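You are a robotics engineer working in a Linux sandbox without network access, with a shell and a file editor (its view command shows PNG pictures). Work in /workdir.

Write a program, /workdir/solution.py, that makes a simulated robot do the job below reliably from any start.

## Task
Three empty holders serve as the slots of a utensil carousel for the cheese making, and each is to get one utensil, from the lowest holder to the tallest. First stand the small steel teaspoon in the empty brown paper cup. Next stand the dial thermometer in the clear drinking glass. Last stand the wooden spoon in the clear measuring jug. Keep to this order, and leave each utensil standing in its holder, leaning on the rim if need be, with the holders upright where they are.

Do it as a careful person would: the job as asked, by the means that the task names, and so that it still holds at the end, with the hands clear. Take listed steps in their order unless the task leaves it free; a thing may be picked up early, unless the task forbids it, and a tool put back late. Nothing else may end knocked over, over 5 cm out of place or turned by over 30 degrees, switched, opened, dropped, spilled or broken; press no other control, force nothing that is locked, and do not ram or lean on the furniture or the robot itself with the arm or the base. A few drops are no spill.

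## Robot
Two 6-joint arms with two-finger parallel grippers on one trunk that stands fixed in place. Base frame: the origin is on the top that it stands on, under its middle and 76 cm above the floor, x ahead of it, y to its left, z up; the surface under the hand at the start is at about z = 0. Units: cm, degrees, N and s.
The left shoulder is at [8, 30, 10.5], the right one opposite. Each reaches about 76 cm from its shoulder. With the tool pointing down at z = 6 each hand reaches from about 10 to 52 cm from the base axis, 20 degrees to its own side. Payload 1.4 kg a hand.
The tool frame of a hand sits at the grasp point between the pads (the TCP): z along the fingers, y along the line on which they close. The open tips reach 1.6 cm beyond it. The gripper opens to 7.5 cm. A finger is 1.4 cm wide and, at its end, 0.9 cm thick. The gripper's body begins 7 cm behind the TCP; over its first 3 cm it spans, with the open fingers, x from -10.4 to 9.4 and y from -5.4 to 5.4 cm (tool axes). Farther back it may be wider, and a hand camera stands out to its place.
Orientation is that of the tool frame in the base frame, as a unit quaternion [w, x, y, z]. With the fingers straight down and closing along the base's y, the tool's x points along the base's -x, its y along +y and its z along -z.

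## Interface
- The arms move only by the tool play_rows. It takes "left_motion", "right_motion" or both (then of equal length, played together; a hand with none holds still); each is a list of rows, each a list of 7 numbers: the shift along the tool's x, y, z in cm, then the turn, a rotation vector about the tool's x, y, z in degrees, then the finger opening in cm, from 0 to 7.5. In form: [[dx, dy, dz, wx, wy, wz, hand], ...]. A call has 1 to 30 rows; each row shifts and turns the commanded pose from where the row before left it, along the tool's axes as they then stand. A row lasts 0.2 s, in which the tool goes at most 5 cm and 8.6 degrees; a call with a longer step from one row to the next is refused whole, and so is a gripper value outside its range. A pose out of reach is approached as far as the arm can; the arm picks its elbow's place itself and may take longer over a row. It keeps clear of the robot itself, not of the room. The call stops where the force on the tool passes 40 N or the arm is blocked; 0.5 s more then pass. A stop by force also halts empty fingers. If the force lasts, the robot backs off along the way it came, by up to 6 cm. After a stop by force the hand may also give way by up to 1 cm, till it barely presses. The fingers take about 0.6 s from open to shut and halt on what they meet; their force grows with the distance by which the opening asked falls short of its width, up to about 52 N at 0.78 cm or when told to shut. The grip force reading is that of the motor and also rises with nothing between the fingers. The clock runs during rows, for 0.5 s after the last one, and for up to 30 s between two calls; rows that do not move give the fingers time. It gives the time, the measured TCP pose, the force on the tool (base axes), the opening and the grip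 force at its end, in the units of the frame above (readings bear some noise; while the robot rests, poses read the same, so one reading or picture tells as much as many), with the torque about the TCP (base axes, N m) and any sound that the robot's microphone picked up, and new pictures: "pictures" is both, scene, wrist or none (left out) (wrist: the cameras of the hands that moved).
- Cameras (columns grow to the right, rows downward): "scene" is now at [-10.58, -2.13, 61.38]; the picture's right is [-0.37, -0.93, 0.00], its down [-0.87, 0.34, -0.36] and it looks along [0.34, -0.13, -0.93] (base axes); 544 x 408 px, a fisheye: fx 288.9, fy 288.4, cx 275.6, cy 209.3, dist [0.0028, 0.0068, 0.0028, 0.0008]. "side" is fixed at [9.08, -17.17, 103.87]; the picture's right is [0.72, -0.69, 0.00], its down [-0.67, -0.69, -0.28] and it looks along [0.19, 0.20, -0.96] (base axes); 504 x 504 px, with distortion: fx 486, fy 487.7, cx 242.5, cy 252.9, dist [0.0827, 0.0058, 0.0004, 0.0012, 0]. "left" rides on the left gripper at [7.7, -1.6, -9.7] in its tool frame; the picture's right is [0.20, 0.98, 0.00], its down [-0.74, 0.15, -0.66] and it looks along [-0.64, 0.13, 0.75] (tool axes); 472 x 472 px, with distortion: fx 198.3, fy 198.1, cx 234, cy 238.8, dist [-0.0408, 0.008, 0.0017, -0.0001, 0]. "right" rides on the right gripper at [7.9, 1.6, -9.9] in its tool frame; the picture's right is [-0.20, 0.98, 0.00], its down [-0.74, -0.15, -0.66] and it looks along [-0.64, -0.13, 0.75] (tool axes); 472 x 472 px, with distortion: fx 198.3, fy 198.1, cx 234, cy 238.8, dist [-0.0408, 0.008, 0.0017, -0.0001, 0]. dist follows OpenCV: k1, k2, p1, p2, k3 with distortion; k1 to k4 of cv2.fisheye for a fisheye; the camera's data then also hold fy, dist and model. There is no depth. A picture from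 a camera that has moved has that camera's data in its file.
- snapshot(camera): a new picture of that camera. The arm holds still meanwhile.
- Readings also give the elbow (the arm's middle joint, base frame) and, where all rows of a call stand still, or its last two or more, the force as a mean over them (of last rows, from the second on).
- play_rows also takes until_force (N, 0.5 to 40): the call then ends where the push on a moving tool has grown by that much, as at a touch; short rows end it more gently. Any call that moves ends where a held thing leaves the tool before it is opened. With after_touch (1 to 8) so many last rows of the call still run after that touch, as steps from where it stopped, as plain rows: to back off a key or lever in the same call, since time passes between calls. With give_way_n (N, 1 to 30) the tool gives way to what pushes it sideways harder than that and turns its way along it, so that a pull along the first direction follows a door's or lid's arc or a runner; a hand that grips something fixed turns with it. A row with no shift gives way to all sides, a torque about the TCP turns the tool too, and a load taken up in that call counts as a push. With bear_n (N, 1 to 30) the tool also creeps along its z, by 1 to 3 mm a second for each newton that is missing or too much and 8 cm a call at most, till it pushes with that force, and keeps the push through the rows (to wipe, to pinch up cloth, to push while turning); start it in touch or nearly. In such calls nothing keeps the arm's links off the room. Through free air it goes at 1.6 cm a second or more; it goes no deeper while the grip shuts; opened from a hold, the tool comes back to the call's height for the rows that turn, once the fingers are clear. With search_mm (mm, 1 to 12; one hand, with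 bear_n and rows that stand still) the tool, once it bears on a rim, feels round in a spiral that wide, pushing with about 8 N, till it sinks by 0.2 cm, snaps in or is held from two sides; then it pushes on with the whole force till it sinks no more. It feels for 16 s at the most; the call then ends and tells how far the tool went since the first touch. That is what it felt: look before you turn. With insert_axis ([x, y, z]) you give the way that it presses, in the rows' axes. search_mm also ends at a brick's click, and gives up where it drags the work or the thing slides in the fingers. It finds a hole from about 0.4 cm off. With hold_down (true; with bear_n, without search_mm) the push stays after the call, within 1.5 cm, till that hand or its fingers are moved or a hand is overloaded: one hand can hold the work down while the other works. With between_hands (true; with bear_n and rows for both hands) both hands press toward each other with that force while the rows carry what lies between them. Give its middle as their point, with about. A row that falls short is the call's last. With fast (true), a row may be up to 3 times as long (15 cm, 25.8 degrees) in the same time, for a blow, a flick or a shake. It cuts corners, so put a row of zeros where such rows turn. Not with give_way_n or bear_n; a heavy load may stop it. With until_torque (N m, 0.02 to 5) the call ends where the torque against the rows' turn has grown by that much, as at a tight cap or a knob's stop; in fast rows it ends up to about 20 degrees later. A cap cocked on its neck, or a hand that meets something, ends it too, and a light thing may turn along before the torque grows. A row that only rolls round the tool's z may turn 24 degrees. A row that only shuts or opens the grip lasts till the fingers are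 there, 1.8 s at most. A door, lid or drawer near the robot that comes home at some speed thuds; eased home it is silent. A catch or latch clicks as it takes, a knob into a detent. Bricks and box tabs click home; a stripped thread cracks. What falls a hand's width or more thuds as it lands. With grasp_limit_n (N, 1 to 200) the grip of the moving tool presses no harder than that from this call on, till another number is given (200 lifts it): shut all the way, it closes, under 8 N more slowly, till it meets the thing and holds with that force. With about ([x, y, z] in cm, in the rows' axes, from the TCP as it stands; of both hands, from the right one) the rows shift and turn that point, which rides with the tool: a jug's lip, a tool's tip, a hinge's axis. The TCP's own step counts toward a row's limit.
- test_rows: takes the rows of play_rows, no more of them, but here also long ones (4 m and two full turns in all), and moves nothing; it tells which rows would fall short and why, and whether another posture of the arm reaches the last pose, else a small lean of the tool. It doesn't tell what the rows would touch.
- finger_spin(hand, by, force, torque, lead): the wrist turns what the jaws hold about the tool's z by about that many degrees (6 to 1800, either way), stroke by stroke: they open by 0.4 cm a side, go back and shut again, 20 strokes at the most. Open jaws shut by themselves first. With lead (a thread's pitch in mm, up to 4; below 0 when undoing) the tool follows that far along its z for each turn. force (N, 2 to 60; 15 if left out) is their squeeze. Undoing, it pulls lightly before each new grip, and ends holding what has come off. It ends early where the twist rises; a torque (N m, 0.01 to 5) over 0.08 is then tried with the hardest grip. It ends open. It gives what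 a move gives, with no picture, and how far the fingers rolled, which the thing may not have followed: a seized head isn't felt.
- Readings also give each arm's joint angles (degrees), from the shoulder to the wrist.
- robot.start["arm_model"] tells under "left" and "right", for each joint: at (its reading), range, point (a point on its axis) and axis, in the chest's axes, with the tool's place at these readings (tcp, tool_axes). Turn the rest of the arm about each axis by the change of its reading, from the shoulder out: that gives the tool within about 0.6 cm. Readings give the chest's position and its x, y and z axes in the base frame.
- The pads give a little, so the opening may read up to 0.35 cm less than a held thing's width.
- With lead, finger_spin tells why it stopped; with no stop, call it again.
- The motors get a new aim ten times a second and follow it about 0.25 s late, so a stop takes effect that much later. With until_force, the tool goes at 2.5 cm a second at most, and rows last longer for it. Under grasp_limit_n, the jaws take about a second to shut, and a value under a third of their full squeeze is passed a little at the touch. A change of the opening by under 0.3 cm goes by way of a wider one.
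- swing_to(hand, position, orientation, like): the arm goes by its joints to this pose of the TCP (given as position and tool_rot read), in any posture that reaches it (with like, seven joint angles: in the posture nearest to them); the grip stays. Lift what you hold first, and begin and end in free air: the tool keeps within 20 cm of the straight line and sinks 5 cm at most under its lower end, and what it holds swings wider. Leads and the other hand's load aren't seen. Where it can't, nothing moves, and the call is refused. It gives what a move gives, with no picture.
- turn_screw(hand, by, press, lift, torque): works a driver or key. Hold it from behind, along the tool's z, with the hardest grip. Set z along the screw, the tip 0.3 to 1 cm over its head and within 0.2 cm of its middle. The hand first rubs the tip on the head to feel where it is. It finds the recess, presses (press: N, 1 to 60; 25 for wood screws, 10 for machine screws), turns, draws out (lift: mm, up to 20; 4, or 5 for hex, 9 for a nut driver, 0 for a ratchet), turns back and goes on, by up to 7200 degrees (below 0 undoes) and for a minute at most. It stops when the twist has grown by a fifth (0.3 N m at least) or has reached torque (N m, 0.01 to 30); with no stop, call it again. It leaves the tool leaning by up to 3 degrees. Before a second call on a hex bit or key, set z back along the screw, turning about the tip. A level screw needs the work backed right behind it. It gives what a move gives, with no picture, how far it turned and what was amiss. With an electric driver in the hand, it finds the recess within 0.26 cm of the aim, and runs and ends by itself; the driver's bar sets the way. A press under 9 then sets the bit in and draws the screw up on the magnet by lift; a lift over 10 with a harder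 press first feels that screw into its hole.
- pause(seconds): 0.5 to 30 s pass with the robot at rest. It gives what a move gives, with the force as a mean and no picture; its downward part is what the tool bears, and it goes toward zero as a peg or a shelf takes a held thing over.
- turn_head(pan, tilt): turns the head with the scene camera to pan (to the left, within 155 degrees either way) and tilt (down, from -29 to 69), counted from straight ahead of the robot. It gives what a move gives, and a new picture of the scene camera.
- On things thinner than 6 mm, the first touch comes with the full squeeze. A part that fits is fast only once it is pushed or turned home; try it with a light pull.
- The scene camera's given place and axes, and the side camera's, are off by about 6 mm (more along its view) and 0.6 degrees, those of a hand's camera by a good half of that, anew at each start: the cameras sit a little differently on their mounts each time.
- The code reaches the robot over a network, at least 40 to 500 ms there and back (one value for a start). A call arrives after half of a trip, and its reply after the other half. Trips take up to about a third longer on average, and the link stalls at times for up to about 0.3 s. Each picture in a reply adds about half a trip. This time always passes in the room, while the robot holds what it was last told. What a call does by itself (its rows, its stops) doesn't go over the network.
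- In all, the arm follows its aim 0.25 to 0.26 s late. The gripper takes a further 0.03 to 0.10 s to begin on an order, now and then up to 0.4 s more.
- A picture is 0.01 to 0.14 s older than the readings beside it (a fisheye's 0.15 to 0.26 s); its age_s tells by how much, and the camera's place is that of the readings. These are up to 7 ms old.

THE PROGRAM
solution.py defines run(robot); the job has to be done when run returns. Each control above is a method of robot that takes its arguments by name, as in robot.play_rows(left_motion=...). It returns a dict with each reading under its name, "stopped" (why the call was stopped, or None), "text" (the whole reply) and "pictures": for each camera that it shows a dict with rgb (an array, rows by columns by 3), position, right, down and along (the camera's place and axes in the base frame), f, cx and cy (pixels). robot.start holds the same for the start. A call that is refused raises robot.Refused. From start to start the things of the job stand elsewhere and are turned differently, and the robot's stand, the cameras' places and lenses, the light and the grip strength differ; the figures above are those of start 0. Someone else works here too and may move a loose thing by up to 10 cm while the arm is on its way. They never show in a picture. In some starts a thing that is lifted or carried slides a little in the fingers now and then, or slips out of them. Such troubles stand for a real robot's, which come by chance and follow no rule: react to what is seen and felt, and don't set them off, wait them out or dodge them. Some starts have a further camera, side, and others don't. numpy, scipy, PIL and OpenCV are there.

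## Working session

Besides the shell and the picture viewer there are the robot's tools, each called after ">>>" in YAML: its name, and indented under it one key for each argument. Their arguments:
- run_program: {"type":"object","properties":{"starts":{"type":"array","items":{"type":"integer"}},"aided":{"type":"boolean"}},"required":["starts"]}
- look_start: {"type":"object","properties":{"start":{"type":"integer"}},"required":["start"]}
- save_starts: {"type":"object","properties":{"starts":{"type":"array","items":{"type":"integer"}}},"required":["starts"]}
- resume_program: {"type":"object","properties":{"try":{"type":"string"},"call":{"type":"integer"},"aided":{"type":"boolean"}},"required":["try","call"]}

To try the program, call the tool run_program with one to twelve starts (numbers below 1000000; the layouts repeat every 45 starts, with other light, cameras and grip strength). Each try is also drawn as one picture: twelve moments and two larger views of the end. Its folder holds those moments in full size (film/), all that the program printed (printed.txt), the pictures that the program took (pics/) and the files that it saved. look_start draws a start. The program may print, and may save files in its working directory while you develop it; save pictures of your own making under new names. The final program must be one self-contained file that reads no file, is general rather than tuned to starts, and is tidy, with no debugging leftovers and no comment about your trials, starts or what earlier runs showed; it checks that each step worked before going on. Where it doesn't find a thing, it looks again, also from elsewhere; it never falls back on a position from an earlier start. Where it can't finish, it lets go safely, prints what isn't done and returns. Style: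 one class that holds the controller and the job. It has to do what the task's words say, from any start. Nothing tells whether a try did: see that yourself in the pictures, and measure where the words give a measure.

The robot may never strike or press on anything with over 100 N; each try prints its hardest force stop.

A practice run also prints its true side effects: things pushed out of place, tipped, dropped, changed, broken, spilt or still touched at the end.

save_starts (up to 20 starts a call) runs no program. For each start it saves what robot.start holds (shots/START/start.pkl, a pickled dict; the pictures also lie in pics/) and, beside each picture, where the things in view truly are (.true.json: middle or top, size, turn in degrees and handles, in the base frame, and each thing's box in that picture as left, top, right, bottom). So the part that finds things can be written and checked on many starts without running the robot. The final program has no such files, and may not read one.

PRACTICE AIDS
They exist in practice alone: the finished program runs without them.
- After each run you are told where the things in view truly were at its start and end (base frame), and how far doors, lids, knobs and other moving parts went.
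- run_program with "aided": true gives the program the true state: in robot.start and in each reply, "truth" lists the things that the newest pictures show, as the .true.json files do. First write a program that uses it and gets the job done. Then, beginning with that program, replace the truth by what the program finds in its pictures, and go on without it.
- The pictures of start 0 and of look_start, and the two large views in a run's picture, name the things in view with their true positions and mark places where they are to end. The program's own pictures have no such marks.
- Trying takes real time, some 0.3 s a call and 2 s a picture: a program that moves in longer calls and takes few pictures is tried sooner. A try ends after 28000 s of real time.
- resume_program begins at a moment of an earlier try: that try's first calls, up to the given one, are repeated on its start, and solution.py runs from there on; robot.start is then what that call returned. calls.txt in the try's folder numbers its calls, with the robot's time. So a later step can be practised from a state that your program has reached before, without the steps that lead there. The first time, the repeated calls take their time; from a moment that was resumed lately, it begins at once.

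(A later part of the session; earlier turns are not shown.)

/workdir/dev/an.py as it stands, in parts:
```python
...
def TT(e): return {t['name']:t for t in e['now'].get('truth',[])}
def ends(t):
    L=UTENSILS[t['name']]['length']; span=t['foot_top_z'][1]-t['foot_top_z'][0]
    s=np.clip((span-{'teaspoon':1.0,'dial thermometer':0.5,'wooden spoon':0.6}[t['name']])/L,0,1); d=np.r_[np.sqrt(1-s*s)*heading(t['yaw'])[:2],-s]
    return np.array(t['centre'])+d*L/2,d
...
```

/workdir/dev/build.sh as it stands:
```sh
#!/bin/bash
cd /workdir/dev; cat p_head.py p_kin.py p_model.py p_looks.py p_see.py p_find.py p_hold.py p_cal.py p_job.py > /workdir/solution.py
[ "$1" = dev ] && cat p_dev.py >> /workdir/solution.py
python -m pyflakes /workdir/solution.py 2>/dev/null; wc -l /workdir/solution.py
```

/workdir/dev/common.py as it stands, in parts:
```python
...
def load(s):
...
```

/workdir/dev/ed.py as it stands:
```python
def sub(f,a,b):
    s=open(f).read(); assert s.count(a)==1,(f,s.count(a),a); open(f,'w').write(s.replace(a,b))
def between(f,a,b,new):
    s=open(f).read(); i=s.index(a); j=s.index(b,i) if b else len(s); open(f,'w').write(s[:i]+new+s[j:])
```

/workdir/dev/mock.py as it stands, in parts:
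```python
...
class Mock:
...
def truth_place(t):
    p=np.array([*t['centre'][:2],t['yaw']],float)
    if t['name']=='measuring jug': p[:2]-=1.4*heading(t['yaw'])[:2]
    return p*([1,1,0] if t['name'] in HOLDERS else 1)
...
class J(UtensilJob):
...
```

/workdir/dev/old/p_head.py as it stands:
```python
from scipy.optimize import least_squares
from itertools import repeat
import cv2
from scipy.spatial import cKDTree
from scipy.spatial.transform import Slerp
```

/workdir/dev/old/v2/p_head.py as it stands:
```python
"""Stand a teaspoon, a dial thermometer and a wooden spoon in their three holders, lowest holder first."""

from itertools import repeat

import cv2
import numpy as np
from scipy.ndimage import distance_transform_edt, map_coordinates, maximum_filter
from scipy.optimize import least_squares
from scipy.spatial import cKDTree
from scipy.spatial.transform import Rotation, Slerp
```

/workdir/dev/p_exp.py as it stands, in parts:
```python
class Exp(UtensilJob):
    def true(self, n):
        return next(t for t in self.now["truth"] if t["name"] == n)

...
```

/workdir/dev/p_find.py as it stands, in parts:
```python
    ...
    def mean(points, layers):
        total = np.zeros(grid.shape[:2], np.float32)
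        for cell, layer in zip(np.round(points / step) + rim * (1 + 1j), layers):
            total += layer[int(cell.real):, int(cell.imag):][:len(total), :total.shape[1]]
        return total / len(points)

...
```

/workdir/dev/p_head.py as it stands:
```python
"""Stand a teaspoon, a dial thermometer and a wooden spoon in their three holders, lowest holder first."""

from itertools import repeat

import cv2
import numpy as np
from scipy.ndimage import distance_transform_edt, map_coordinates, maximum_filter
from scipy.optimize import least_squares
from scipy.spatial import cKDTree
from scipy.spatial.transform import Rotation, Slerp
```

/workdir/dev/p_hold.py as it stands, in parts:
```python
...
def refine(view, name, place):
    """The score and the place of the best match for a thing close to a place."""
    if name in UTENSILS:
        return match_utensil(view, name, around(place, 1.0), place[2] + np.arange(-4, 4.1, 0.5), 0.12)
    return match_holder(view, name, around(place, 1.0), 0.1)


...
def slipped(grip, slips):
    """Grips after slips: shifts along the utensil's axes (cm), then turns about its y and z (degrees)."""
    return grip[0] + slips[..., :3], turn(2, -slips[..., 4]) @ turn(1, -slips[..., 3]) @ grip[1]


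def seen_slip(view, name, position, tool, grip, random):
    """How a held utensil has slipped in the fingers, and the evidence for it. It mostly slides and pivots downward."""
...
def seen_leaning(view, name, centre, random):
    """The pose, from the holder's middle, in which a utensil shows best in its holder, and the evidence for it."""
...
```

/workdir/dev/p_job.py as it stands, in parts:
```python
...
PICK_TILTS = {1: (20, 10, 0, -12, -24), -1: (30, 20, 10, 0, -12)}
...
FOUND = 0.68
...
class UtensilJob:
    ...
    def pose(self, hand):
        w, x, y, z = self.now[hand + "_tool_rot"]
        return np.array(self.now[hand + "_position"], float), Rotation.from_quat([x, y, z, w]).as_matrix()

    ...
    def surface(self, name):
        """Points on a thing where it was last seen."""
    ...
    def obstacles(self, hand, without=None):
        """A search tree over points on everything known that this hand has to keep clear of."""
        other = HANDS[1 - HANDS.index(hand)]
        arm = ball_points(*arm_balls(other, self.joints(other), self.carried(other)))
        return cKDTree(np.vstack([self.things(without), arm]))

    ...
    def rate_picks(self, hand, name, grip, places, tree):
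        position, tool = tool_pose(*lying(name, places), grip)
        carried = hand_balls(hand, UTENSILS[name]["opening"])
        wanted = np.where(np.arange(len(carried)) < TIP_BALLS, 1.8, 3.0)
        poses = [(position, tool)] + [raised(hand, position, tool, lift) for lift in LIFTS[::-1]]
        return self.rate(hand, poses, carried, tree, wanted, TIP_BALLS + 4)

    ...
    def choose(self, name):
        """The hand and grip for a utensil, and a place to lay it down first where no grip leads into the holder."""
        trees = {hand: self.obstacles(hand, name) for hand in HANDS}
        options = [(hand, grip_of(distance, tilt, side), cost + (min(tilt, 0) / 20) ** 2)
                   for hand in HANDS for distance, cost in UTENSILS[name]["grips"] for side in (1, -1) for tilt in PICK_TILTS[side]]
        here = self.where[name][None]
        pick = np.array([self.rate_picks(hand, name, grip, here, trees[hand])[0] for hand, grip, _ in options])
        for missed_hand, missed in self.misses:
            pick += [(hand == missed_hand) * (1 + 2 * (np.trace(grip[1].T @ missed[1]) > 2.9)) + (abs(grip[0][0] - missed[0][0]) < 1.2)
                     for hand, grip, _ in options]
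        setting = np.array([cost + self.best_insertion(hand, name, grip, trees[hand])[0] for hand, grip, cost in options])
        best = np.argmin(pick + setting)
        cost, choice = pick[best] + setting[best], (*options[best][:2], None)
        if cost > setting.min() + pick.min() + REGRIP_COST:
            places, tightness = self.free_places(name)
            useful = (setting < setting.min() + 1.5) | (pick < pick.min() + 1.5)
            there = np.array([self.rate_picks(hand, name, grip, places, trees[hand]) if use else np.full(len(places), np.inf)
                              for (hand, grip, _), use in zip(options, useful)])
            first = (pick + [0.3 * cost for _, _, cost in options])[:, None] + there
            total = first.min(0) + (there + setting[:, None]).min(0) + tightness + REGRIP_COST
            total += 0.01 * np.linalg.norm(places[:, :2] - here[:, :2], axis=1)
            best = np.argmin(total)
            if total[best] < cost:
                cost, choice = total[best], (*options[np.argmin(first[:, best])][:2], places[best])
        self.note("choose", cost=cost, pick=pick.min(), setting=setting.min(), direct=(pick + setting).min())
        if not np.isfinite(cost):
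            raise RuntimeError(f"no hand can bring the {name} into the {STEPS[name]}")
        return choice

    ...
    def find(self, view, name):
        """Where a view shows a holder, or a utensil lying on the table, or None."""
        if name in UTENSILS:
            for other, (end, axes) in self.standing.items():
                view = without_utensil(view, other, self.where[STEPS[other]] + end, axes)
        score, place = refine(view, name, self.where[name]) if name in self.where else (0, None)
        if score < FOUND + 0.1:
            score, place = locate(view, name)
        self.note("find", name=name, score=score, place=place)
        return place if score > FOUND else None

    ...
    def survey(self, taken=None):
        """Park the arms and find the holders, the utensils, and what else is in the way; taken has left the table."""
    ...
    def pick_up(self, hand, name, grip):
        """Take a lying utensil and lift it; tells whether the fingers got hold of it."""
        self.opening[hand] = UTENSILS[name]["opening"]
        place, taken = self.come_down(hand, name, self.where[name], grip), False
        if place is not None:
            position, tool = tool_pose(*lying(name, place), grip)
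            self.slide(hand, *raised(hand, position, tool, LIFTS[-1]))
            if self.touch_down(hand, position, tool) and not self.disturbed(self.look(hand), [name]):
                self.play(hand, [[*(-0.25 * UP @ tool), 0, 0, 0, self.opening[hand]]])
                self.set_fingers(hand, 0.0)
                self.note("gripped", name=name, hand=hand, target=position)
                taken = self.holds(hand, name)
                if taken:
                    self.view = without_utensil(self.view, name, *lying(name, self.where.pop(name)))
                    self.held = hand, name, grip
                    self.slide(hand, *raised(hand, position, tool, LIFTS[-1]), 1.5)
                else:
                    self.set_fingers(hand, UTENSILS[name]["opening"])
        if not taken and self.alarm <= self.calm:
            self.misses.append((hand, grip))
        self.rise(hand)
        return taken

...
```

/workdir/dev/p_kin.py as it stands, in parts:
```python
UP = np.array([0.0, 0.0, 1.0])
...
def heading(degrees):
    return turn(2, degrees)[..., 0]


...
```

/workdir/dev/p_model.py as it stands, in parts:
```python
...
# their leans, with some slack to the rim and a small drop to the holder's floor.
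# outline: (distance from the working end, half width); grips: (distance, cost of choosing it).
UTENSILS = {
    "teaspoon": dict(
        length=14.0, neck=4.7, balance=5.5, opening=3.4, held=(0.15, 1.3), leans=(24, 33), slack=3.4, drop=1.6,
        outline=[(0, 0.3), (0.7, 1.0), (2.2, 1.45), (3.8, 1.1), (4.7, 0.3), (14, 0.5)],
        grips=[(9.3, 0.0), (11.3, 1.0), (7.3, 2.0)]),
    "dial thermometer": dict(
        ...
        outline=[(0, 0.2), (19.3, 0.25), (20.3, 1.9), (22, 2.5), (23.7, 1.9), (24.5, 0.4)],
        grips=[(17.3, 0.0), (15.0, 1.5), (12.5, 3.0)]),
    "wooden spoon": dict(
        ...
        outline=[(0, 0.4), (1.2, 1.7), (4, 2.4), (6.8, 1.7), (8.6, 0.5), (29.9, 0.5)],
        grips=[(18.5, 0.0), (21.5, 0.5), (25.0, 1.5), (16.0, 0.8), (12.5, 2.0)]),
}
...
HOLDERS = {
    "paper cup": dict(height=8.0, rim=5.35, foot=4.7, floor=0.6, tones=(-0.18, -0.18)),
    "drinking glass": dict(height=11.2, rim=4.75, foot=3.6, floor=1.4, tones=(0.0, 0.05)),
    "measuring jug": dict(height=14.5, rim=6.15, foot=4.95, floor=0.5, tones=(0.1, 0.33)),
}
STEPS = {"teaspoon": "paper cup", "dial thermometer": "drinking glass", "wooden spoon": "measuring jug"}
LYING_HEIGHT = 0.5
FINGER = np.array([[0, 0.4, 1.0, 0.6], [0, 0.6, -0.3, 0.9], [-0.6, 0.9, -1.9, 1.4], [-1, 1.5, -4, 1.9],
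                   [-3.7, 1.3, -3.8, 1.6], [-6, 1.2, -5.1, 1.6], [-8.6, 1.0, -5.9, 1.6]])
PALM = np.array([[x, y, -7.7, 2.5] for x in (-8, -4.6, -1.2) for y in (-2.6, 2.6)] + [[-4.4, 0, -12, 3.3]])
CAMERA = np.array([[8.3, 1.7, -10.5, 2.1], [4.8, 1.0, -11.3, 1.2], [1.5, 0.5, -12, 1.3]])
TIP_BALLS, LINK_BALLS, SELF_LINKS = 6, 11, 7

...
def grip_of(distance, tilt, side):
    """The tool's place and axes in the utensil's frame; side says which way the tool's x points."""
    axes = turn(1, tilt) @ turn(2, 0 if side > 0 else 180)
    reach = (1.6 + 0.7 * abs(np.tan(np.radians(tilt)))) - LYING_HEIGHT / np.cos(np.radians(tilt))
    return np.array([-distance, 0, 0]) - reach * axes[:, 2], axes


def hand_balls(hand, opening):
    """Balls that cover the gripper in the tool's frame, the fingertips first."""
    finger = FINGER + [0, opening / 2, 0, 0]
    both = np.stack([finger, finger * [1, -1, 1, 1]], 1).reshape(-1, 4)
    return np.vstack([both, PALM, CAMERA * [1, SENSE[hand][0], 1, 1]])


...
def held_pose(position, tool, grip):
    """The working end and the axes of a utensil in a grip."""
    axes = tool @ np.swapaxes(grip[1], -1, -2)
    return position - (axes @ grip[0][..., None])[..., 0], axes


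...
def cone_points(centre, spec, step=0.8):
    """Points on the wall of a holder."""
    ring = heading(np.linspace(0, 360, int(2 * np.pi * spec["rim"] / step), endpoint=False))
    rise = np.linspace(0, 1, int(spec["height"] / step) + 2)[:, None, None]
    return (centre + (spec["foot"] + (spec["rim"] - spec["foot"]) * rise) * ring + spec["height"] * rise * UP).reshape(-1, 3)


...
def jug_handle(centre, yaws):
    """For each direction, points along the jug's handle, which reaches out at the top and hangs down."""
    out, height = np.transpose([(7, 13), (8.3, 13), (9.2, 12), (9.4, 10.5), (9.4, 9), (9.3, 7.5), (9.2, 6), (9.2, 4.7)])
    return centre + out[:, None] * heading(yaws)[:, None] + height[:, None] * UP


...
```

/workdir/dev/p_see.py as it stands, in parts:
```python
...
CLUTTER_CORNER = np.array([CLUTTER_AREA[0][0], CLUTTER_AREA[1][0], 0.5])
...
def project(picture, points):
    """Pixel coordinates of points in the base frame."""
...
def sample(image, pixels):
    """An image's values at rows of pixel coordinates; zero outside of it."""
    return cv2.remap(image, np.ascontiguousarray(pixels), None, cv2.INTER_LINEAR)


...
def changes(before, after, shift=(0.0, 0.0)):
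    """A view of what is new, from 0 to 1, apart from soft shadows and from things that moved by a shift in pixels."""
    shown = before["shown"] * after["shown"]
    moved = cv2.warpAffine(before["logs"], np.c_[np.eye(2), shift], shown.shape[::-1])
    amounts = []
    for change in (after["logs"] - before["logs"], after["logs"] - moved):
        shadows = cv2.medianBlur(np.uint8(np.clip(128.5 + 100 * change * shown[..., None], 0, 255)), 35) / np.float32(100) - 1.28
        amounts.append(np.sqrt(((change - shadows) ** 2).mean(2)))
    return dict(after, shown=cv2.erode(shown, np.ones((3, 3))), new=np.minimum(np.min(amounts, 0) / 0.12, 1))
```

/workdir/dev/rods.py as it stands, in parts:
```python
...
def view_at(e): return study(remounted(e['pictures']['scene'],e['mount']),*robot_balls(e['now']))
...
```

```bash
cd /workdir/dev; cat p_hold.py p_cal.py p_dev.py; cat an3.py r3.py mock.py
```

```text
def holder_pattern(spec):
    """Samples of a holder seen along +x: its outlines as polylines, then points in its mouth and on its wall."""
    def on_cone(angles, rise, part=1.0):
        rise = np.reshape(rise, (-1, 1))
        return part * (spec["foot"] + (spec["rim"] - spec["foot"]) * rise) * heading(angles) + spec["height"] * rise * UP

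    down = np.linspace(0.9, 0.1, 7)
    outlines = [on_cone(np.linspace(-103, 103, 15), 1), on_cone(np.linspace(103, 257, 12), 1), on_cone(103, down),
                on_cone(np.linspace(103, 257, 10), 0), on_cone(257, down[::-1])]
    mouth = on_cone(np.arange(0, 360, 45), 1, 0.55)
    wall = on_cone(np.tile([135, 165, 195, 225], 3), np.repeat([0.2, 0.45, 0.7], 4))
    return outlines, mouth, wall


def holder_cues(view, spec, centres):
    """For each place of a holder: how well its outlines and its tones are met."""
    away = centres - view["position"]
    axes = turn(2, np.degrees(np.arctan2(away[:, 1], away[:, 0]))).transpose(0, 2, 1)
    outlines, mouth, wall = holder_pattern(spec)
    far, near, left, foot, right = (np.mean(line_cues(view, points[:, :-1], points[:, 1:]), -1)
                                    for points in (centres[:, None] + outline @ axes for outline in outlines))
    misfit = [np.minimum(np.abs(sample(view["tones"], project(view, centres[:, None] + points @ axes))[..., 0] - tone), 0.5).mean(1)
              for points, tone in zip((mouth, wall), spec["tones"])]
    return np.vstack([far, near, (left + right) / 2, foot, misfit]).T


def holder_scores(view, name, grid):
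    return np.array([holder_cues(view, HOLDERS[name], row) for row in grid]) @ HOLDER_LOOKS[name]


def match_holder(view, name, window, step):
    """The score and the place (x, y, 0) of the best match for a holder within a window."""
    grid = table_grid(window, step, 0.0)
    scores = holder_scores(view, name, grid)
    return scores.max(), grid.reshape(-1, 3)[np.argmax(scores)]


def refine(view, name, place):
    """The score and the place of the best match for a thing close to a place."""
    if name in UTENSILS:
        return match_utensil(view, name, around(place, 1.0), place[2] + np.arange(-4, 4.1, 0.5), 0.12)
    return match_holder(view, name, around(place, 1.0), 0.1)


def locate(view, name):
    """The score and the place of the best match for a thing in the whole work area."""
    if name in UTENSILS:
        return refine(view, name, match_utensil(view, name, WORK_AREA, np.arange(0, 360, 3.0), 0.35)[1])
    return refine(view, name, match_holder(view, name, WORK_AREA, 0.4)[1])


def shift_of(before, after, name, place):
    """How strongly two views suggest that a thing has left its place, or has turned up near it."""
    if name in UTENSILS:
        return refine(before, name, place)[0] - refine(after, name, place)[0]
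    grid = table_grid(around(place, 11.25), 0.45, 0.0)
    old, new = holder_scores(before, name, grid), holder_scores(after, name, grid)
    there = np.linalg.norm(grid - place, axis=-1) < 1.5
    return (old - maximum_filter(new, 5))[there].max() + (new - maximum_filter(old, 5)).max()


def possible_handles(view, centre):
    """Points on the jug's handle in all directions that the view leaves open. The handle shows as a pale bar."""
    yaws = np.arange(0, 360, 5.0)
    handles = jug_handle(centre, yaws)

    def coolness(shift):
        pixels = project(view, handles[:, 2:] + shift)
        return np.where(sample(view["shown"], pixels) > 0.99, sample(view["tones"], pixels)[..., 0], np.nan)

    bare = np.all([np.abs(coolness(out * heading(yaws)[:, None])) < 0.05 for out in (-0.5, 0, 0.5)], 0).any(1)
    aside = 1.3 * unit(np.cross(centre - view["position"], UP))
    bar = np.nan_to_num(np.clip(coolness(0) - np.maximum(coolness(aside), coolness(-aside)), -0.1, 0.15)).mean(1)
    return handles[bar > 0.08 if bar.max() > 0.1 else ~bare].reshape(-1, 3)


def clutter_distances(view, known, extra):
    """Distances, on a grid of 1 cm, from whatever else may stand on the table, and from some extra points.

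    A spot counts as taken for most of the way up to where the view shows bare table, or a known thing, behind it.
    """
    foreign = np.uint8(blur(np.abs(view["tones"][..., 0]), 1.2) > 0.1)
    foreign = cv2.morphologyEx(foreign, cv2.MORPH_CLOSE, np.ones((5, 5)))
    explained = np.zeros_like(foreign)
    for points in known:
        cv2.fillConvexPoly(explained, cv2.convexHull(np.int32(project(view, points))), 1)
    explained = cv2.dilate(explained, np.ones((7, 7)))
    foreign = cv2.morphologyEx(foreign * (1 - explained), cv2.MORPH_OPEN, np.ones((5, 5)))
    layers = [sample(foreign | (view["shown"] < min(z, 1)), project(view, table_grid(CLUTTER_AREA, 1.0, 1.4 * z + 0.5)))
              for z in range(CLUTTER_HEIGHT)]
    solid = np.pad(np.logical_and.accumulate(np.dstack(layers), 2), ((0, 0), (0, 0), (0, 12)))
    solid[tuple(np.int32(np.round(extra - CLUTTER_CORNER)).T)] = True
    return distance_transform_edt(~solid) - 0.5


def rod_evidence(view, name, ends, axes):
    """For poses of a utensil: the apparent length (cm) over which a new rod shows there, less that over which none does."""
    spec = UTENSILS[name]
    along = np.arange(0.2, spec["length"], 0.4)
    points = ends[:, None] - along[:, None] * axes[:, None, :, 0]
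    aside = np.cross(unit(points - view["position"]), axes[:, None, :, 0])
    apparent = 0.4 * np.linalg.norm(aside, axis=-1)
    aside = unit(aside) * (np.interp(along, *np.transpose(spec["outline"]))[:, None] + 0.6)
    left, middle, right = (project(view, points + side * aside) for side in (-1, 0, 1))
    ridge = sample(view["new"], middle) - (sample(view["new"], left) + sample(view["new"], right)) / 2 - 0.25
    return (apparent * ridge * sample(view["shown"], middle)).sum(1)


def best_fit(score, spread, random):
    """The numbers with the highest score, sought in ever narrower clouds that start round zero."""
    cloud = random.normal(0, spread, (4000, len(spread))) * random.choice([0.3, 1.0], (4000, len(spread)))
    for scale in (0.15, 0.1, 0.05, 0.02):
        best = cloud[np.argsort(score(cloud))[-int(300 * scale):]]
        cloud = np.vstack([best, random.choice(best, 800) + random.normal(0, np.multiply(scale, spread), (800, len(spread)))])
    return cloud[np.argmax(score(cloud))]


def slipped(grip, slips):
    """Grips after slips: shifts along the utensil's axes (cm), then turns about its y and z (degrees)."""
    return grip[0] + slips[..., :3], turn(2, -slips[..., 4]) @ turn(1, -slips[..., 3]) @ grip[1]


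def seen_slip(view, name, position, tool, grip, random):
    """How a held utensil has slipped in the fingers, and the evidence for it. It mostly slides and pivots downward."""
    overhang = -grip[0][0] - UTENSILS[name]["balance"]
    down = np.array([4.0, 0.7, 0.7, 40 if overhang > -2 else 10, 3.0])
    up = np.array([1.2, 0.7, 0.7, 40 if overhang < 2 else 10, 3.0])

    def evidence(slips):
        return rod_evidence(view, name, *held_pose(position, tool, slipped(grip, slips)))

    def score(slips):
        rarity = ((slips / np.where(slips < 0, down, up)) ** 2).sum(1) / 2
        rarity += 0.7 * np.log1p((slips[:, [0, 3]] / [1.0, 4.0]) ** 2).sum(1)
        return evidence(slips) - 0.3 * rarity

    slip = best_fit(score, [2.0, 0.8, 0.8, 25, 4], random)
    return slip, evidence(slip[None])[0]


def seen_leaning(view, name, centre, random):
    """The pose, from the holder's middle, in which a utensil shows best in its holder, and the evidence for it."""
    holder = STEPS[name]

    def poses(numbers):
        foothold = numbers[:, 0] + 1j * numbers[:, 1]
        return leaning(holder, numbers[:, 2], foothold / np.maximum(np.abs(foothold) / (HOLDERS[holder]["foot"] - 0.5), 1))

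    def evidence(numbers):
        ends, axes = poses(numbers)
        return rod_evidence(view, name, centre + ends, axes)

    numbers = best_fit(evidence, [4, 4, 180], random)[None]
    return [part[0] for part in poses(numbers)], evidence(numbers)[0]


def remounted(picture, error):
    """A picture whose camera is shifted (cm) and turned (degrees) about its own axes."""
    axes = np.array([picture["right"], picture["down"], picture["along"]], float)
    right, down, along = Rotation.from_rotvec(error[3:], degrees=True).as_matrix().T @ axes
    return dict(picture, position=picture["position"] + error[:3] @ axes, right=right, down=down, along=along)


def mount_error(picture):
    """How the head's camera sits on its mount, told from the inner ends of the plates under the arms."""
    view = study(picture, np.zeros((0, 3)), np.zeros(0))
    shifts = table_grid(around((0, 0), 3.5), 0.08, 0.0).reshape(-1, 1, 3)
    corners = np.array([(3.4, 5.5, 0), (3.4, 9.4, 0), (2.8, 10, 0), (-2.8, 10, 0), (-3.4, 9.4, 0), (-3.4, 5.5, 0)])
    marks = []
    for foot in FOOT.values():
        outline = foot + [-0.1, 0, 0.5] - np.sign(foot[1]) * np.linspace(corners[:-1], corners[1:], 4, axis=1)
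        starts, ends = outline[:, :-1].reshape(-1, 3), outline[:, 1:].reshape(-1, 3)
        fit = np.sum(line_cues(view, shifts + starts, shifts + ends), 0).mean(1)
        if fit.max() > 1.2:
            marks.append((outline[2].mean(0), project(view, outline[2].mean(0) + shifts[np.argmax(fit), 0])))

    def misfit(error):
        misses = [(project(remounted(view, error), mark) - pixel) / 0.3 for mark, pixel in marks]
        return np.concatenate(misses + [error / MOUNT_SPREAD])

    return least_squares(misfit, np.full(6, 0.1), diff_step=0.1).x


class Dev(UtensilJob):
    def __init__(self, robot):
        super().__init__(robot)
        self.log = []

    def note(self, tag, **values):
        self.log.append(dict(tag=tag, now={k: v for k, v in self.now.items() if k not in ("pictures", "text")}, held=self.held, **values))

    def play(self, hand, rows, **options):
        had = self.held
        ok = super().play(hand, rows, **options)
        if not ok and "until_force" not in options:
            print("STOP", self.now["clock"], self.now["stopped"], had and had[1], self.now[hand + "_grip_width"])
        return ok

    def look(self, hand="left", pictures="scene"):
        view = super().look(hand, pictures)
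        import sys
        self.note("look", hand=hand, pictures=self.now["pictures"], caller=sys._getframe(1).f_code.co_name, mount=self.mount, where=dict(self.where))
        return view

    def slide(self, hand, position, tool, *a, **k):
        ok = super().slide(hand, position, tool, *a, **k)
        p, R = self.pose(hand)
        self.note("slide", miss=p - position, turn=Rotation.from_matrix(R @ tool.T).as_rotvec(degrees=True), force="until_force" in k, ok=ok)
        return ok

    def disturbed(self, view, names):
        d = super().disturbed(view, names)
        if d: print("disturbed", self.now["clock"], [n[:4] for n in names], np.round(self.log[-1]["shifts"], 2))
        return d


def run(robot):
    import pickle, time
    job = Dev(robot)
    try:
        job.run()
    finally:
        print("clock", job.now["clock"], "cpu", round(time.process_time()))
        pickle.dump(job.log, open("log.pkl", "wb"))
from an import *
for r in sys.argv[1:]:
    L=load_log(r); o='== '+r; mx={}
    for i,e in enumerate(L):
        now=e['now']; T=TT(e); tag=e['tag']
        if tag=='look': caller=e['caller']
        if tag=='choose': o+='\n %.0fs c%.1f'%(now['clock'],e['cost'])
        elif tag=='gripped': h=e['hand']; o+=f' GRIP {h[0]} {e["name"][:4]} w{now[h+"_grip_width"]} z{(now[h+"_position"]-e["target"])[2]:.1f}'
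        elif tag=='insertion': o+=' i%.1f'%e['cost']
        elif tag=='slip':
            h,n,g=e['held']; p,R=pose(now,h); o+=f' S{e["evidence"]:.1f}[{e["slip"][0]:.1f},{e["slip"][3]:.0f}]'
            if n in T: d=held_pose(p,R,slipped(g,e['slip'])); o+='e%.1f'%np.linalg.norm(d[0]-d[1][:,0]*UTENSILS[n]['length']/2-T[n]['centre'])
        elif tag=='inside': o+=' IN%.1f'%(now[e["hand"]+"_position"]-e["target"])[2]
        elif tag=='standing': o+=f' ST{e["evidence"]:.1f}'
        elif tag=='shifts':
            mx[caller]=max(mx.get(caller,0),max(e['shifts']))
            if max(e['shifts'])>0.45: o+=f' ALARM{i}:{caller[:4]},{e["names"][np.argmax(e["shifts"])][:4]}{max(e["shifts"]):.2f}'
        elif tag=='line_up' and e['score']<0.55: o+=' LU%.2f'%e['score']
        elif tag=='slide' and not e['ok'] and not e['force']: o+=' MISS%.1f'%np.linalg.norm(e['miss'])
        elif tag=='find':
            n=e['name']
            if 0.58<e['score']<0.78 or (n in HOLDERS and e['score']<0.68): o+=f' f{i}:{n[:3]}{e["score"]:.2f}'
            if e['score']>0.68 and n in T and np.linalg.norm((e['place']-truth_place(T[n]))[:2])>1.5: o+=f' OFF{i}:{n[:3]}'
    print(o,{k[:4]:round(float(v),2) for k,v in mx.items()})
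from rods import *
from multiprocessing import Pool
def chg(before,after,shift,off,fn):
    lg=lambda v: np.log(np.exp(v['logs'])-8+off)
    shown=before['shown']*after['shown']; a,b=lg(before),lg(after)
    moved=cv2.warpAffine(a,np.c_[np.eye(2),shift],shown.shape[::-1]); am=[]
    for ch in (b-a,b-moved):
        sh=cv2.medianBlur(np.uint8(np.clip(128.5+100*ch*shown[...,None],0,255)),35)/np.float32(100)-1.28
        am.append(np.sqrt(((ch-sh)**2).mean(2)))
    return dict(after,shown=cv2.erode(shown,np.ones((3,3))),new=np.float32(fn(np.min(am,0))))
V=[(8,lambda m:np.minimum(m/0.12,1)),(8,lambda m:np.minimum(m/0.25,1)),(8,lambda m:1.3*m/(m+0.12)),(50,lambda m:np.minimum(m/0.1,1)),(50,lambda m:np.minimum(m/0.18,1)),(50,lambda m:1.4*m/(m+0.1)),(150,lambda m:1.4*m/(m+0.07)),(150,lambda m:np.minimum(m/0.12,1))]
def one(f):
    L=pickle.load(open(f,'rb')); rng=np.random.default_rng(0); out=[]; prev=None
    for i,e in enumerate(L):
        if e['tag']=='look' and e['caller']=='clear_view' and i>12:
            b=view_at(e); T=TT(e)
            if prev is not None:
                a,T0=prev
                for n,H in STEPS.items():
                    if n not in T or n not in T0 or T0[n]['centre'][2]>3 or e['held']: continue
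                    top=UP*HOLDERS[H]['height']; c0=refine(a,H,truth_place(T0[H])*[1,1,0])[1]; c1=refine(b,H,truth_place(T[H])*[1,1,0])[1]
                    out.append((n,'pos' if T[n]['centre'][2]>3 else 'neg',[seen_leaning(chg(a,b,project(b,c1+top)-project(b,c0+top),*v),n,c1,rng)[1] for v in V]))
            prev=b,T
        if e['tag']=='look' and e['caller']=='aim' and e['held'] and prev:
            h,n,g=e['held']; T=TT(e); b=view_at(e); p,R=pose(e['now'],h); es=[]; evs=[]
            if n not in T: continue
            for v in V:
                s,ev=seen_slip(chg(prev[0],b,(0,0),*v),n,p,R,g,rng); d=held_pose(p,R,slipped(g,s))
                es.append(np.linalg.norm(d[0]-ends(T[n])[0])); evs.append(ev)
            out+=[(n,'err',es),(n,'ev',evs)]
    return out
if __name__=='__main__':
    with Pool(2) as p: O=sum(p.map(one,sorted(glob.glob('/workdir/runs/017*/log.pkl'))),[])
    np.set_printoptions(precision=1)
    for n in STEPS:
        for k,fn in (('pos',np.min),('pos',np.mean),('neg',np.max),('ev',np.min),('err',np.mean),('err',np.max)):
            X=np.array([o[2] for o in O if o[0]==n and o[1]==k]); print(n[:4],k,fn.__name__,len(X),fn(X,0))
from common import *
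import traceback,time,sys,io,contextlib
exec(''.join(open('/workdir/dev/'+f).read() for f in ['p_head.py','p_kin.py','p_model.py','p_looks.py','p_see.py','p_find.py','p_hold.py','p_cal.py','p_job.py']))
np.set_printoptions(precision=1,suppress=True,linewidth=200)
class Mock:
    Refused=KeyboardInterrupt
    def __init__(s,n):
        d,s.T,s.A=load(n); s.start=d; s.st=dict(d,stopped=None); s.rows=0; s.worst=99; s.jump=0; s.name=None; s.bad=''
    def play_rows(s,left_motion=None,right_motion=None,**k):
        s.st=dict(s.st)
        for h,rows in(('left',left_motion),('right',right_motion)):
            if rows is None: continue
            assert len(rows)<=30
            p=np.array(s.st[h+'_position'],float); w,x,y,z=s.st[h+'_tool_rot']; R=Rotation.from_quat([x,y,z,w]).as_matrix()
            q0=inverse(h,p,R)[0]
            for r in rows:
                assert np.linalg.norm(r[:3])<=5 and np.linalg.norm(r[3:6])<=8.6,r
                p=p+R@r[:3]; R=R@Rotation.from_rotvec(r[3:6],degrees=True).as_matrix(); s.rows+=1
                q,m=inverse(h,p,R)
                if m<0.5 and m<s.worst: s.bad=f'{[f.name for f in traceback.extract_stack()[-5:-2]]} {q} {p}'
                s.worst=min(s.worst,m); s.jump=max(s.jump,np.abs(q-q0).max()); q0=q
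                if k.get('until_force') and p[2]<1.9: break
            x,y,z,w=Rotation.from_matrix(R).as_quat()
            s.st[h+'_position']=p; s.st[h+'_tool_rot']=[w,x,y,z]; s.st[h+'_joint angles']=np.insert(q*SENSE[h]+[0,0,0,0,90,0],2,0); s.st[h+'_grip_width']=rows[-1][6] or np.mean(UTENSILS[s.name]['held'])
        return s.st
    def turn_head(s,**k): return s.st
def truth_place(t):
    p=np.array([*t['centre'][:2],t['yaw']],float)
    if t['name']=='measuring jug': p[:2]-=1.4*heading(t['yaw'])[:2]
    return p*([1,1,0] if t['name'] in HOLDERS else 1)
mount_error=lambda p: np.zeros(6)
seen_slip=lambda *a:(np.zeros(5),5); changes=lambda *a:None; without_utensil=lambda v,*a:v
class J(UtensilJob):
    def __init__(s,r):
        super().__init__(r); s.true={n:truth_place(r.T[n]) for n in [*HOLDERS,*UTENSILS]}; s.out=''
        s.view=dict(position=np.array([-12,0,62.]))
        solid=np.zeros((80,175,33),bool); P=[jug_handle(s.true['measuring jug'],np.array([r.T['measuring jug']['yaw']]))[0]]
        if 'paper cup of salt' in r.T: P.append(cone_points(np.r_[r.T['paper cup of salt']['centre'][:2],0],HOLDERS['paper cup']))
        solid[tuple(np.int32(np.round(np.vstack(P)-CLUTTER_CORNER)).clip(0).T)]=True; s.C=distance_transform_edt(~solid)-0.5
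    def survey(s,t=None):
        for h in HANDS: s.park(h)
        s.where={n:p for n,p in s.true.items() if n not in s.standing and not(s.held and s.held[1]==n)}; s.clutter=s.C
    def look(s,*a): return s.view
    def disturbed(s,*a): return False
    def line_up(s,h,n,place,g): s.robot.name=n; return place
    def lay_down(s,place=None): n=s.held[1]; super().lay_down(place); s.true[n]=place; s.out+=' LAY'
    def route(s,h,g,c):
        t0=time.time(); p=super().route(h,g,c)
        if p is None: s.out+=f' NOWAY{c}({time.time()-t0:.0f}s)'
        return p
    def note(s,tag,**v):
        if tag=='slip': p,R=s.pose(s.held[0]); s.out+=' o%.1f'%abs(R[:,1]@unit(p-s.view['position']))
        if tag=='choose': s.out+=' | c%.1f'%v['cost']
        if tag=='insertion': s.out+=' '+s.held[0][0]+' d%.0f i%.1f az%.0f'%(-s.held[2][0][0],v['cost'],np.degrees(np.arctan2(-v['way'][0][1,0],-v['way'][0][0,0])))
def one(n):
    m=Mock(n); j=J(m); t0=time.time(); f=io.StringIO()
    with contextlib.redirect_stdout(f): j.run()
    return f'{n} m{m.worst:.0f} {time.time()-t0:.0f}s {j.out} {m.bad[:30]} {f.getvalue()[:80]}'
if __name__=='__main__':
    from multiprocessing import Pool
    with Pool(2) as p:
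        for o in p.imap(one,[int(a) for a in sys.argv[1:]] or range(45)): print(o,flush=True)
```

```bash
cd /workdir/dev; cat an.py rods.py common.py; ls /workdir/runs; ls /workdir/runs/017_start100
```

```text
from data import *
np.set_printoptions(precision=1,suppress=True,linewidth=220)
def TT(e): return {t['name']:t for t in e['now'].get('truth',[])}
def ends(t):
    L=UTENSILS[t['name']]['length']; span=t['foot_top_z'][1]-t['foot_top_z'][0]
    s=np.clip((span-{'teaspoon':1.0,'dial thermometer':0.5,'wooden spoon':0.6}[t['name']])/L,0,1); d=np.r_[np.sqrt(1-s*s)*heading(t['yaw'])[:2],-s]
    return np.array(t['centre'])+d*L/2,d
def pose(now,h):
    w,x,y,z=now[h+'_tool_rot']; return np.array(now[h+'_position']),Rotation.from_quat([x,y,z,w]).as_matrix()
def load_log(r): return pickle.load(open(glob.glob(f'/workdir/runs/*{r}/log.pkl')[-1] if '_' in r else sorted(glob.glob(f'/workdir/runs/*_start{r}/log.pkl'))[-1],'rb'))
if __name__=='__main__':
    L=load_log(sys.argv[1]); lo,hi=(float(a) for a in (sys.argv[2:4] or (0,1e9))); o=''
    for i,e in enumerate(L):
        now=e['now']; T=TT(e); tag=e['tag']
        if not lo<=now['clock']<=hi: continue
        if tag=='look':
            o+=f'\n{i} {now["clock"]:.0f} {e["caller"][:6]}'
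            if e['held'] and e['held'][1] in T:
                h,n,g=e['held']; p,R=pose(now,h); A=R@g[1].T; tip,d=ends(T[n]); o+=f' w{now[h+"_grip_width"]} tiperr {(tip-(p-A@g[0]))@A}'
        elif tag=='find':
            n=e['name']; o+=f' {n[:3]} {e["score"]:.2f}'
            if e['score']>0.68 and n in T: o+=f'({np.linalg.norm((e["place"]-truth_place(T[n]))[:2]):.1f})'
        elif tag=='shifts': o+=' sh'+','.join('%.2f'%s for s in e['shifts'])
        elif tag=='line_up': d=e['seen']-e['place']; o+=f' lu {e["score"]:.2f} a{d@heading(e["place"][2]):.1f} l{d@heading(e["place"][2]+90):.1f} y{d[2]:.0f}'
        elif tag=='choose': o+=' | c%.1f (%.1f %.1f %.1f)'%(e['cost'],e['pick'],e['setting'],e['direct'])
        elif tag=='insertion': o+=' i%.1f'%e['cost']
        elif tag=='slide': o+=f' {"T" if e["force"] else "s"}{"" if e["ok"] else "!"}{np.linalg.norm(e["miss"]):.1f}/{np.linalg.norm(e["turn"]):.0f}'
        elif tag=='gripped': h=e['hand']; o+=f' GRIP {h[0]} {e["name"][:4]} w{now[h+"_grip_width"]} d{now[h+"_position"]-e["target"]}'
        elif tag=='slip': o+=f' SLIP {e["evidence"]:.1f} {e["slip"]}'
        elif tag=='seen_grip': o+=f' sg {e["evidence"]:.1f} {e["slide"]} {e["turn"]}'
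        elif tag=='inside': o+=f' IN d{now[e["hand"]+"_position"]-e["target"]}'
        elif tag=='standing':
            o+=f' STAND {e["evidence"]:.1f} az{np.degrees(np.arctan2(e["axis"][1],e["axis"][0])):.0f}'
            if e['name'] in T: t=T[e['name']]; o+=f'/{t["yaw"]} z{t["foot_top_z"]}'
    print(o)
from an import *
def view_at(e): return study(remounted(e['pictures']['scene'],e['mount']),*robot_balls(e['now']))
def pairs(r,callers):
    L=load_log(r); base=None
    for i,e in enumerate(L):
        if e['tag']!='look': continue
        if e['caller'] in callers and base is not None:
            yield i,L,e,base
        if e['caller']=='survey': base=e
import pickle, json, glob, os, numpy as np
def load(s):
    d=pickle.load(open(f'/workdir/shots/{s}/start.pkl','rb'))
    T={}
    allt=[]
    for f in sorted(glob.glob(f'/workdir/shots/{s}/pics/*.true.json')):
        for t in json.load(open(f))['things']:
            if not any(t['name']==u['name'] and t['centre']==u['centre'] for u in allt):
                allt.append(t)
            T.setdefault(t['name'],t)
    return d,T,allt
004_start0
005_start0
005_start3
006_start0
006_start3
007_start0
007_start3
008_start0
008_start1
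008_start4
008_start5
008_start6
011_start100
011_start101
011_start102
012_start0
012_start102
012_start5
013_start102
014_start102
015_start102
016_start102
017_start100
017_start101
017_start102
017_start103
017_start104
017_start105
018_start102
019_start102
020_start102
calls.txt
film
film.png
log.pkl
pics
printed.txt
solution.py
```

```bash
cd /workdir/dev; cat > r3.py <<'E'
from rods import *
from multiprocessing import Pool
def chg(before,after,shift,off,fn):
    lg=lambda v: np.log(np.exp(v['logs'])-8+off)
    shown=before['shown']*after['shown']; a,b=lg(before),lg(after)
    moved=cv2.warpAffine(a,np.c_[np.eye(2),shift],shown.shape[::-1]); am=[]
    for ch in (b-a,b-moved):
        sh=cv2.medianBlur(np.uint8(np.clip(128.5+100*ch*shown[...,None],0,255)),35)/np.float32(100)-1.28
        am.append(np.sqrt(((ch-sh)**2).mean(2)))
    return dict(after,shown=cv2.erode(shown,np.ones((3,3))),new=np.float32(fn(np.min(am,0))))
V=[(8,lambda m:np.minimum(m/0.12,1)),(8,lambda m:np.minimum(m/0.25,1)),(8,lambda m:1.3*m/(m+0.12)),(50,lambda m:np.minimum(m/0.1,1)),(50,lambda m:np.minimum(m/0.18,1)),(50,lambda m:1.4*m/(m+0.1)),(150,lambda m:1.4*m/(m+0.07)),(150,lambda m:np.minimum(m/0.12,1))]
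def one(f):
    L=pickle.load(open(f,'rb')); rng=np.random.default_rng(0); out=[]; prev=None; T={}
    for i,e in enumerate(L):
        T=dict(T,**TT(e))
        if e['tag']=='look' and e['caller']=='clear_view' and i>12:
            b=view_at(e)
            nxt=[x for x in L[i+1:i+6] if x['tag']=='standing']
            if prev is not None:
                a,T0=prev
                for n,H in STEPS.items():
                    if e['held']: continue
                    top=UP*HOLDERS[H]['height']; c0=refine(a,H,truth_place(T0[H])*[1,1,0])[1]; c1=refine(b,H,truth_place(T[H])*[1,1,0])[1]
                    pos=bool(nxt) and nxt[0]['name']==n and any(x['tag']=='inside' for x in L[max(0,i-8):i])
                    if not pos and T0.get(n,T.get(n))['centre'][2]>3: continue
                    out.append((n,'pos' if pos else 'neg',[seen_leaning(chg(a,b,project(b,c1+top)-project(b,c0+top),*v),n,c1,rng)[1] for v in V],f[-16:-8],i))
            prev=b,T
        if e['tag']=='look' and e['caller']=='aim' and e['held'] and prev:
            h,n,g=e['held']; T1=TT(e); b=view_at(e); p,R=pose(e['now'],h); es=[]; evs=[]
            if n not in T1: continue
            for v in V:
                s,ev=seen_slip(chg(prev[0],b,(0,0),*v),n,p,R,g,rng); d=held_pose(p,R,slipped(g,s))
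                es.append(np.linalg.norm(d[0]-ends(T1[n])[0])); evs.append(ev)
            out+=[(n,'err',es,f[-16:-8],i),(n,'ev',evs,f[-16:-8],i)]
    return out
if __name__=='__main__':
    with Pool(2) as p: O=sum(p.map(one,sorted(glob.glob('/workdir/runs/017*/log.pkl'))),[])
    np.set_printoptions(precision=1)
    for n in STEPS:
        for k,fn in (('pos',np.min),('pos',np.mean),('neg',np.max),('ev',np.min),('err',np.mean),('err',np.max)):
            X=np.array([o[2] for o in O if o[0]==n and o[1]==k])
            if len(X): print(n[:4],k,fn.__name__,len(X),fn(X,0))
E
export OMP_NUM_THREADS=1 OPENBLAS_NUM_THREADS=1; time python r3.py
```

```text
teas pos min 2 [1.6 3.1 2.3 2.6 3.5 3.3 3.1 3.2]
teas pos mean 2 [2.6 3.6 2.9 3.3 3.7 3.5 3.2 3.4]
teas ev min 3 [2.9 3.3 2.4 2.9 3.1 2.5 2.3 3. ]
teas err mean 3 [1.6 1.5 1.7 1.6 1.5 1.6 1.6 1.6]
teas err max 3 [1.9 1.8 2.  2.1 1.8 1.9 1.8 1.9]
dial pos min 5 [4.3 2.6 2.6 4.2 2.9 2.9 2.8 2.9]
dial pos mean 5 [8.8 5.3 5.5 8.6 5.8 6.1 5.9 5.8]
dial neg max 9 [-0.9 -0.9 -0.9 -0.9 -0.9 -0.9 -0.9 -0.9]
dial ev min 6 [5.3 2.4 2.5 5.2 2.6 2.8 2.6 2.4]
dial err mean 6 [2.5 2.6 2.5 2.4 2.4 2.6 2.6 2.4]
dial err max 6 [3.4 3.5 3.4 3.7 3.3 3.3 3.4 3.6]
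wood pos min 5 [ 9.7 10.3  9.6  9.8 10.2 10.2  9.7  9.9]
wood pos mean 5 [13.8 13.9 13.5 13.9 13.7 14.1 13.5 13.2]
wood neg max 19 [ 0.6 -0.4 -0.2  0.3 -0.3 -0.2 -0.2 -0.3]
wood ev min 10 [ 7.1  9.2  9.2  8.3  9.8 11.1 10.5 10.6]
wood err mean 10 [1.3 1.2 1.3 1.2 1.2 1.3 1.3 1.2]
wood err max 10 [1.9 2.  2.  1.9 1.7 1.8 1.8 1.9]
real	1m15.834s
user	2m13.645s
sys	0m4.089s
```

```bash
cd /workdir/dev; python - <<'E'
from ed import *
sub('p_model.py','''# outline: (distance from the working end, half width); grips: (distance, cost of choosing it).''',
'''# outline: (distance from the working end, half width); grips: (distance, cost of choosing it);
# bulge: (distance, height) of the bowl or dial next to the shaft; contrast: how much it stands out in a picture.''')
sub('p_model.py','''        grips=[(9.3, 0.0), (11.3, 1.0), (7.3, 2.0)]),''','''        grips=[(9.3, 0.0), (11.3, 1.0), (7.3, 2.0)], bulge=(3.8, 1.4), contrast=0.25),''')
sub('p_model.py','''        grips=[(17.3, 0.0), (15.0, 1.5), (12.5, 3.0)]),''','''        grips=[(17.3, 0.0), (16.0, 0.3), (14.0, 1.5), (12.0, 3.0)], bulge=(19.8, 1.2), contrast=0.12),''')
sub('p_model.py','''(16.0, 0.8), (12.5, 2.0)]),''','''(16.0, 0.8), (12.5, 2.0)], bulge=(7.0, 1.6), contrast=0.22),''')
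sub('p_model.py','''[-0.6, 0.9, -1.9, 1.4], [-1, 1.5, -4, 1.9],
                   [-3.7''','''[-0.6, 0.9, -1.9, 1.4], [-2.1, 0.9, -1.3, 1.2],
                   [-1, 1.5, -4, 1.9], [-3.7''')
sub('p_model.py','''def hand_balls(hand, opening):''','''def clears_bulge(name, distance, tilt, side):
    """Whether the slanting backs of the fingers pass over a utensil's bowl or dial with this grip."""
    place, height = UTENSILS[name]["bulge"]
    behind = side * (place - distance)
    return behind < 0 or (behind - 0.7) * np.tan(np.radians(FINGER_SLANT - side * tilt)) > height


def hand_balls(hand, opening):''')
sub('p_model.py','''TIP_BALLS, LINK_BALLS''','''FINGER_SLANT = 36
TIP_BALLS, LINK_BALLS''')
sub('p_job.py','TIP_BALLS + 4)','TIP_BALLS + 6)')
sub('p_job.py','-0.25 * UP @ tool','-0.4 * UP @ tool')
sub('p_job.py','''cost + (min(tilt, 0) / 20) ** 2)
                   for hand in HANDS for distance, cost in UTENSILS[name]["grips"] for side in (1, -1) for tilt in PICK_TILTS[side]]''',
'''cost + (min(tilt, 0) / 20) ** 2 + (tilt / 40) ** 2)
                   for hand in HANDS for distance, cost in UTENSILS[name]["grips"] for side in (1, -1)
                   for tilt in PICK_TILTS[side] if clears_bulge(name, distance, tilt, side)]''')
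sub('p_see.py','new=np.minimum(np.min(amounts, 0) / 0.12, 1))','new=np.min(amounts, 0))')
sub('p_see.py','A view of what is new, from 0 to 1, apart','A view of how much is new, apart')
sub('p_hold.py','''    ridge = sample(view["new"], middle) - (sample(view["new"], left) + sample(view["new"], right)) / 2 - 0.25''',
'''    new = np.minimum(view["new"] / spec["contrast"], 1)
    ridge = sample(new, middle) - (sample(new, left) + sample(new, right)) / 2 - 0.25''')
sub('p_job.py','''        return place if score > FOUND else None''','''        return place if score > FOUND + 0.1 * (name in self.standing) else None''')
E
cat > mc.py <<'E'
from mock import *
def gap(j,n):
    P=j.surface(n); Q=np.vstack([j.surface(m) for m in j.where if m!=n]+[j.extra]); 
    return cKDTree(Q).query(P)[0].min()
def one(n):
    m=Mock(n); j=J(m); j.survey(); rng=np.random.default_rng(n); out=[]; T=m.T
    salt=cone_points(np.r_[T['paper cup of salt']['centre'][:2],0],HOLDERS['paper cup']) if 'paper cup of salt' in T else np.zeros((0,3))
    for k in range(12):
        name=list(j.true)[k%6]
        for _ in range(30):
            j.where=dict(j.true); j.where[name]=j.true[name]+rng.uniform(5,10)*heading(rng.uniform(0,360))
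            hd=jug_handle(j.where['measuring jug'],np.array([T['measuring jug']['yaw']]))[0]
            j.extra=np.vstack([salt,j.stand]+([hd] if name!='measuring jug' else []))
            if gap(j,name)>0.7: break
        solid=np.zeros((80,175,33),bool); solid[tuple(np.int32(np.round(np.vstack([hd,salt])-CLUTTER_CORNER)).clip(0).T)]=True; j.clutter=distance_transform_edt(~solid)-0.5
        res=[]
        for u in STEPS:
            trees={h:j.obstacles(h,u) for h in HANDS}
            res.append(min(j.rate_picks(h,u,grip_of(d,t,s),j.where[u][None],trees[h])[0] for h in HANDS for d,c in UTENSILS[u]['grips'] for s in (1,-1) for t in PICK_TILTS[s] if clears_bulge(u,d,t,s)))
        out.append((n,name,res,dict(j.where),j.clutter if max(res)>4 else None))
    return out
if __name__=='__main__':
    from multiprocessing import Pool
    with Pool(2) as p: O=sum(p.map(one,range(45)),[])
    R=np.array([o[2] for o in O]); print(len(R),'inf',np.isinf(R).mean(0),np.isinf(R).any(1).mean(),'>4',(R>4).mean(0),(R>4).any(1).mean())
    pickle.dump([o for o in O if max(o[2])>4],open('mc.pkl','wb'))
    for o in O:
        if np.isinf(o[2]).any(): print(o[0],o[1][:8],np.array(o[2]),end='; ')
E
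export OMP_NUM_THREADS=1 OPENBLAS_NUM_THREADS=1; time python mc.py
```

```text
540 inf [0. 0. 0.] 0.044444444444444446 >4 [0.  0.1 0. ] 0.11666666666666667
0 dial the [ 0. inf  0.]; 1 measurin [1.5 inf 0. ]; 3 drinking [ 0. inf  0.]; 6 teaspoon [inf  0.  0.]; 7 teaspoon [inf  0.  0.]; 7 dial the [0.1 inf 0. ]; 10 dial the [ 0. inf  0.]; 10 dial the [ 0. inf  0.]; 14 teaspoon [inf 0.1 0. ]; 16 dial the [ 0. inf  0.]; 20 dial the [ 0. inf  0.]; 21 measurin [0.2 inf 0. ]; 23 measurin [0.2 inf 0. ]; 24 teaspoon [inf 1.6 0. ]; 24 dial the [ 0. inf  0.]; 27 dial the [ 0. inf  0.]; 27 dial the [ 0. inf  0.]; 28 teaspoon [inf  0.  0.]; 30 dial the [ 0. inf  0.]; 33 dial the [0.9 inf 0. ]; 35 dial the [ 0. inf  0.]; 36 drinking [ 0. inf  0.]; 38 dial the [0.2 inf 0. ]; 41 drinking [ 0. inf  0.]; 
real	8m7.419s
user	14m55.749s
sys	0m10.676s
```

```bash
cd /workdir/dev; ./build.sh dev
```

```text
1259 /workdir/solution.py
```

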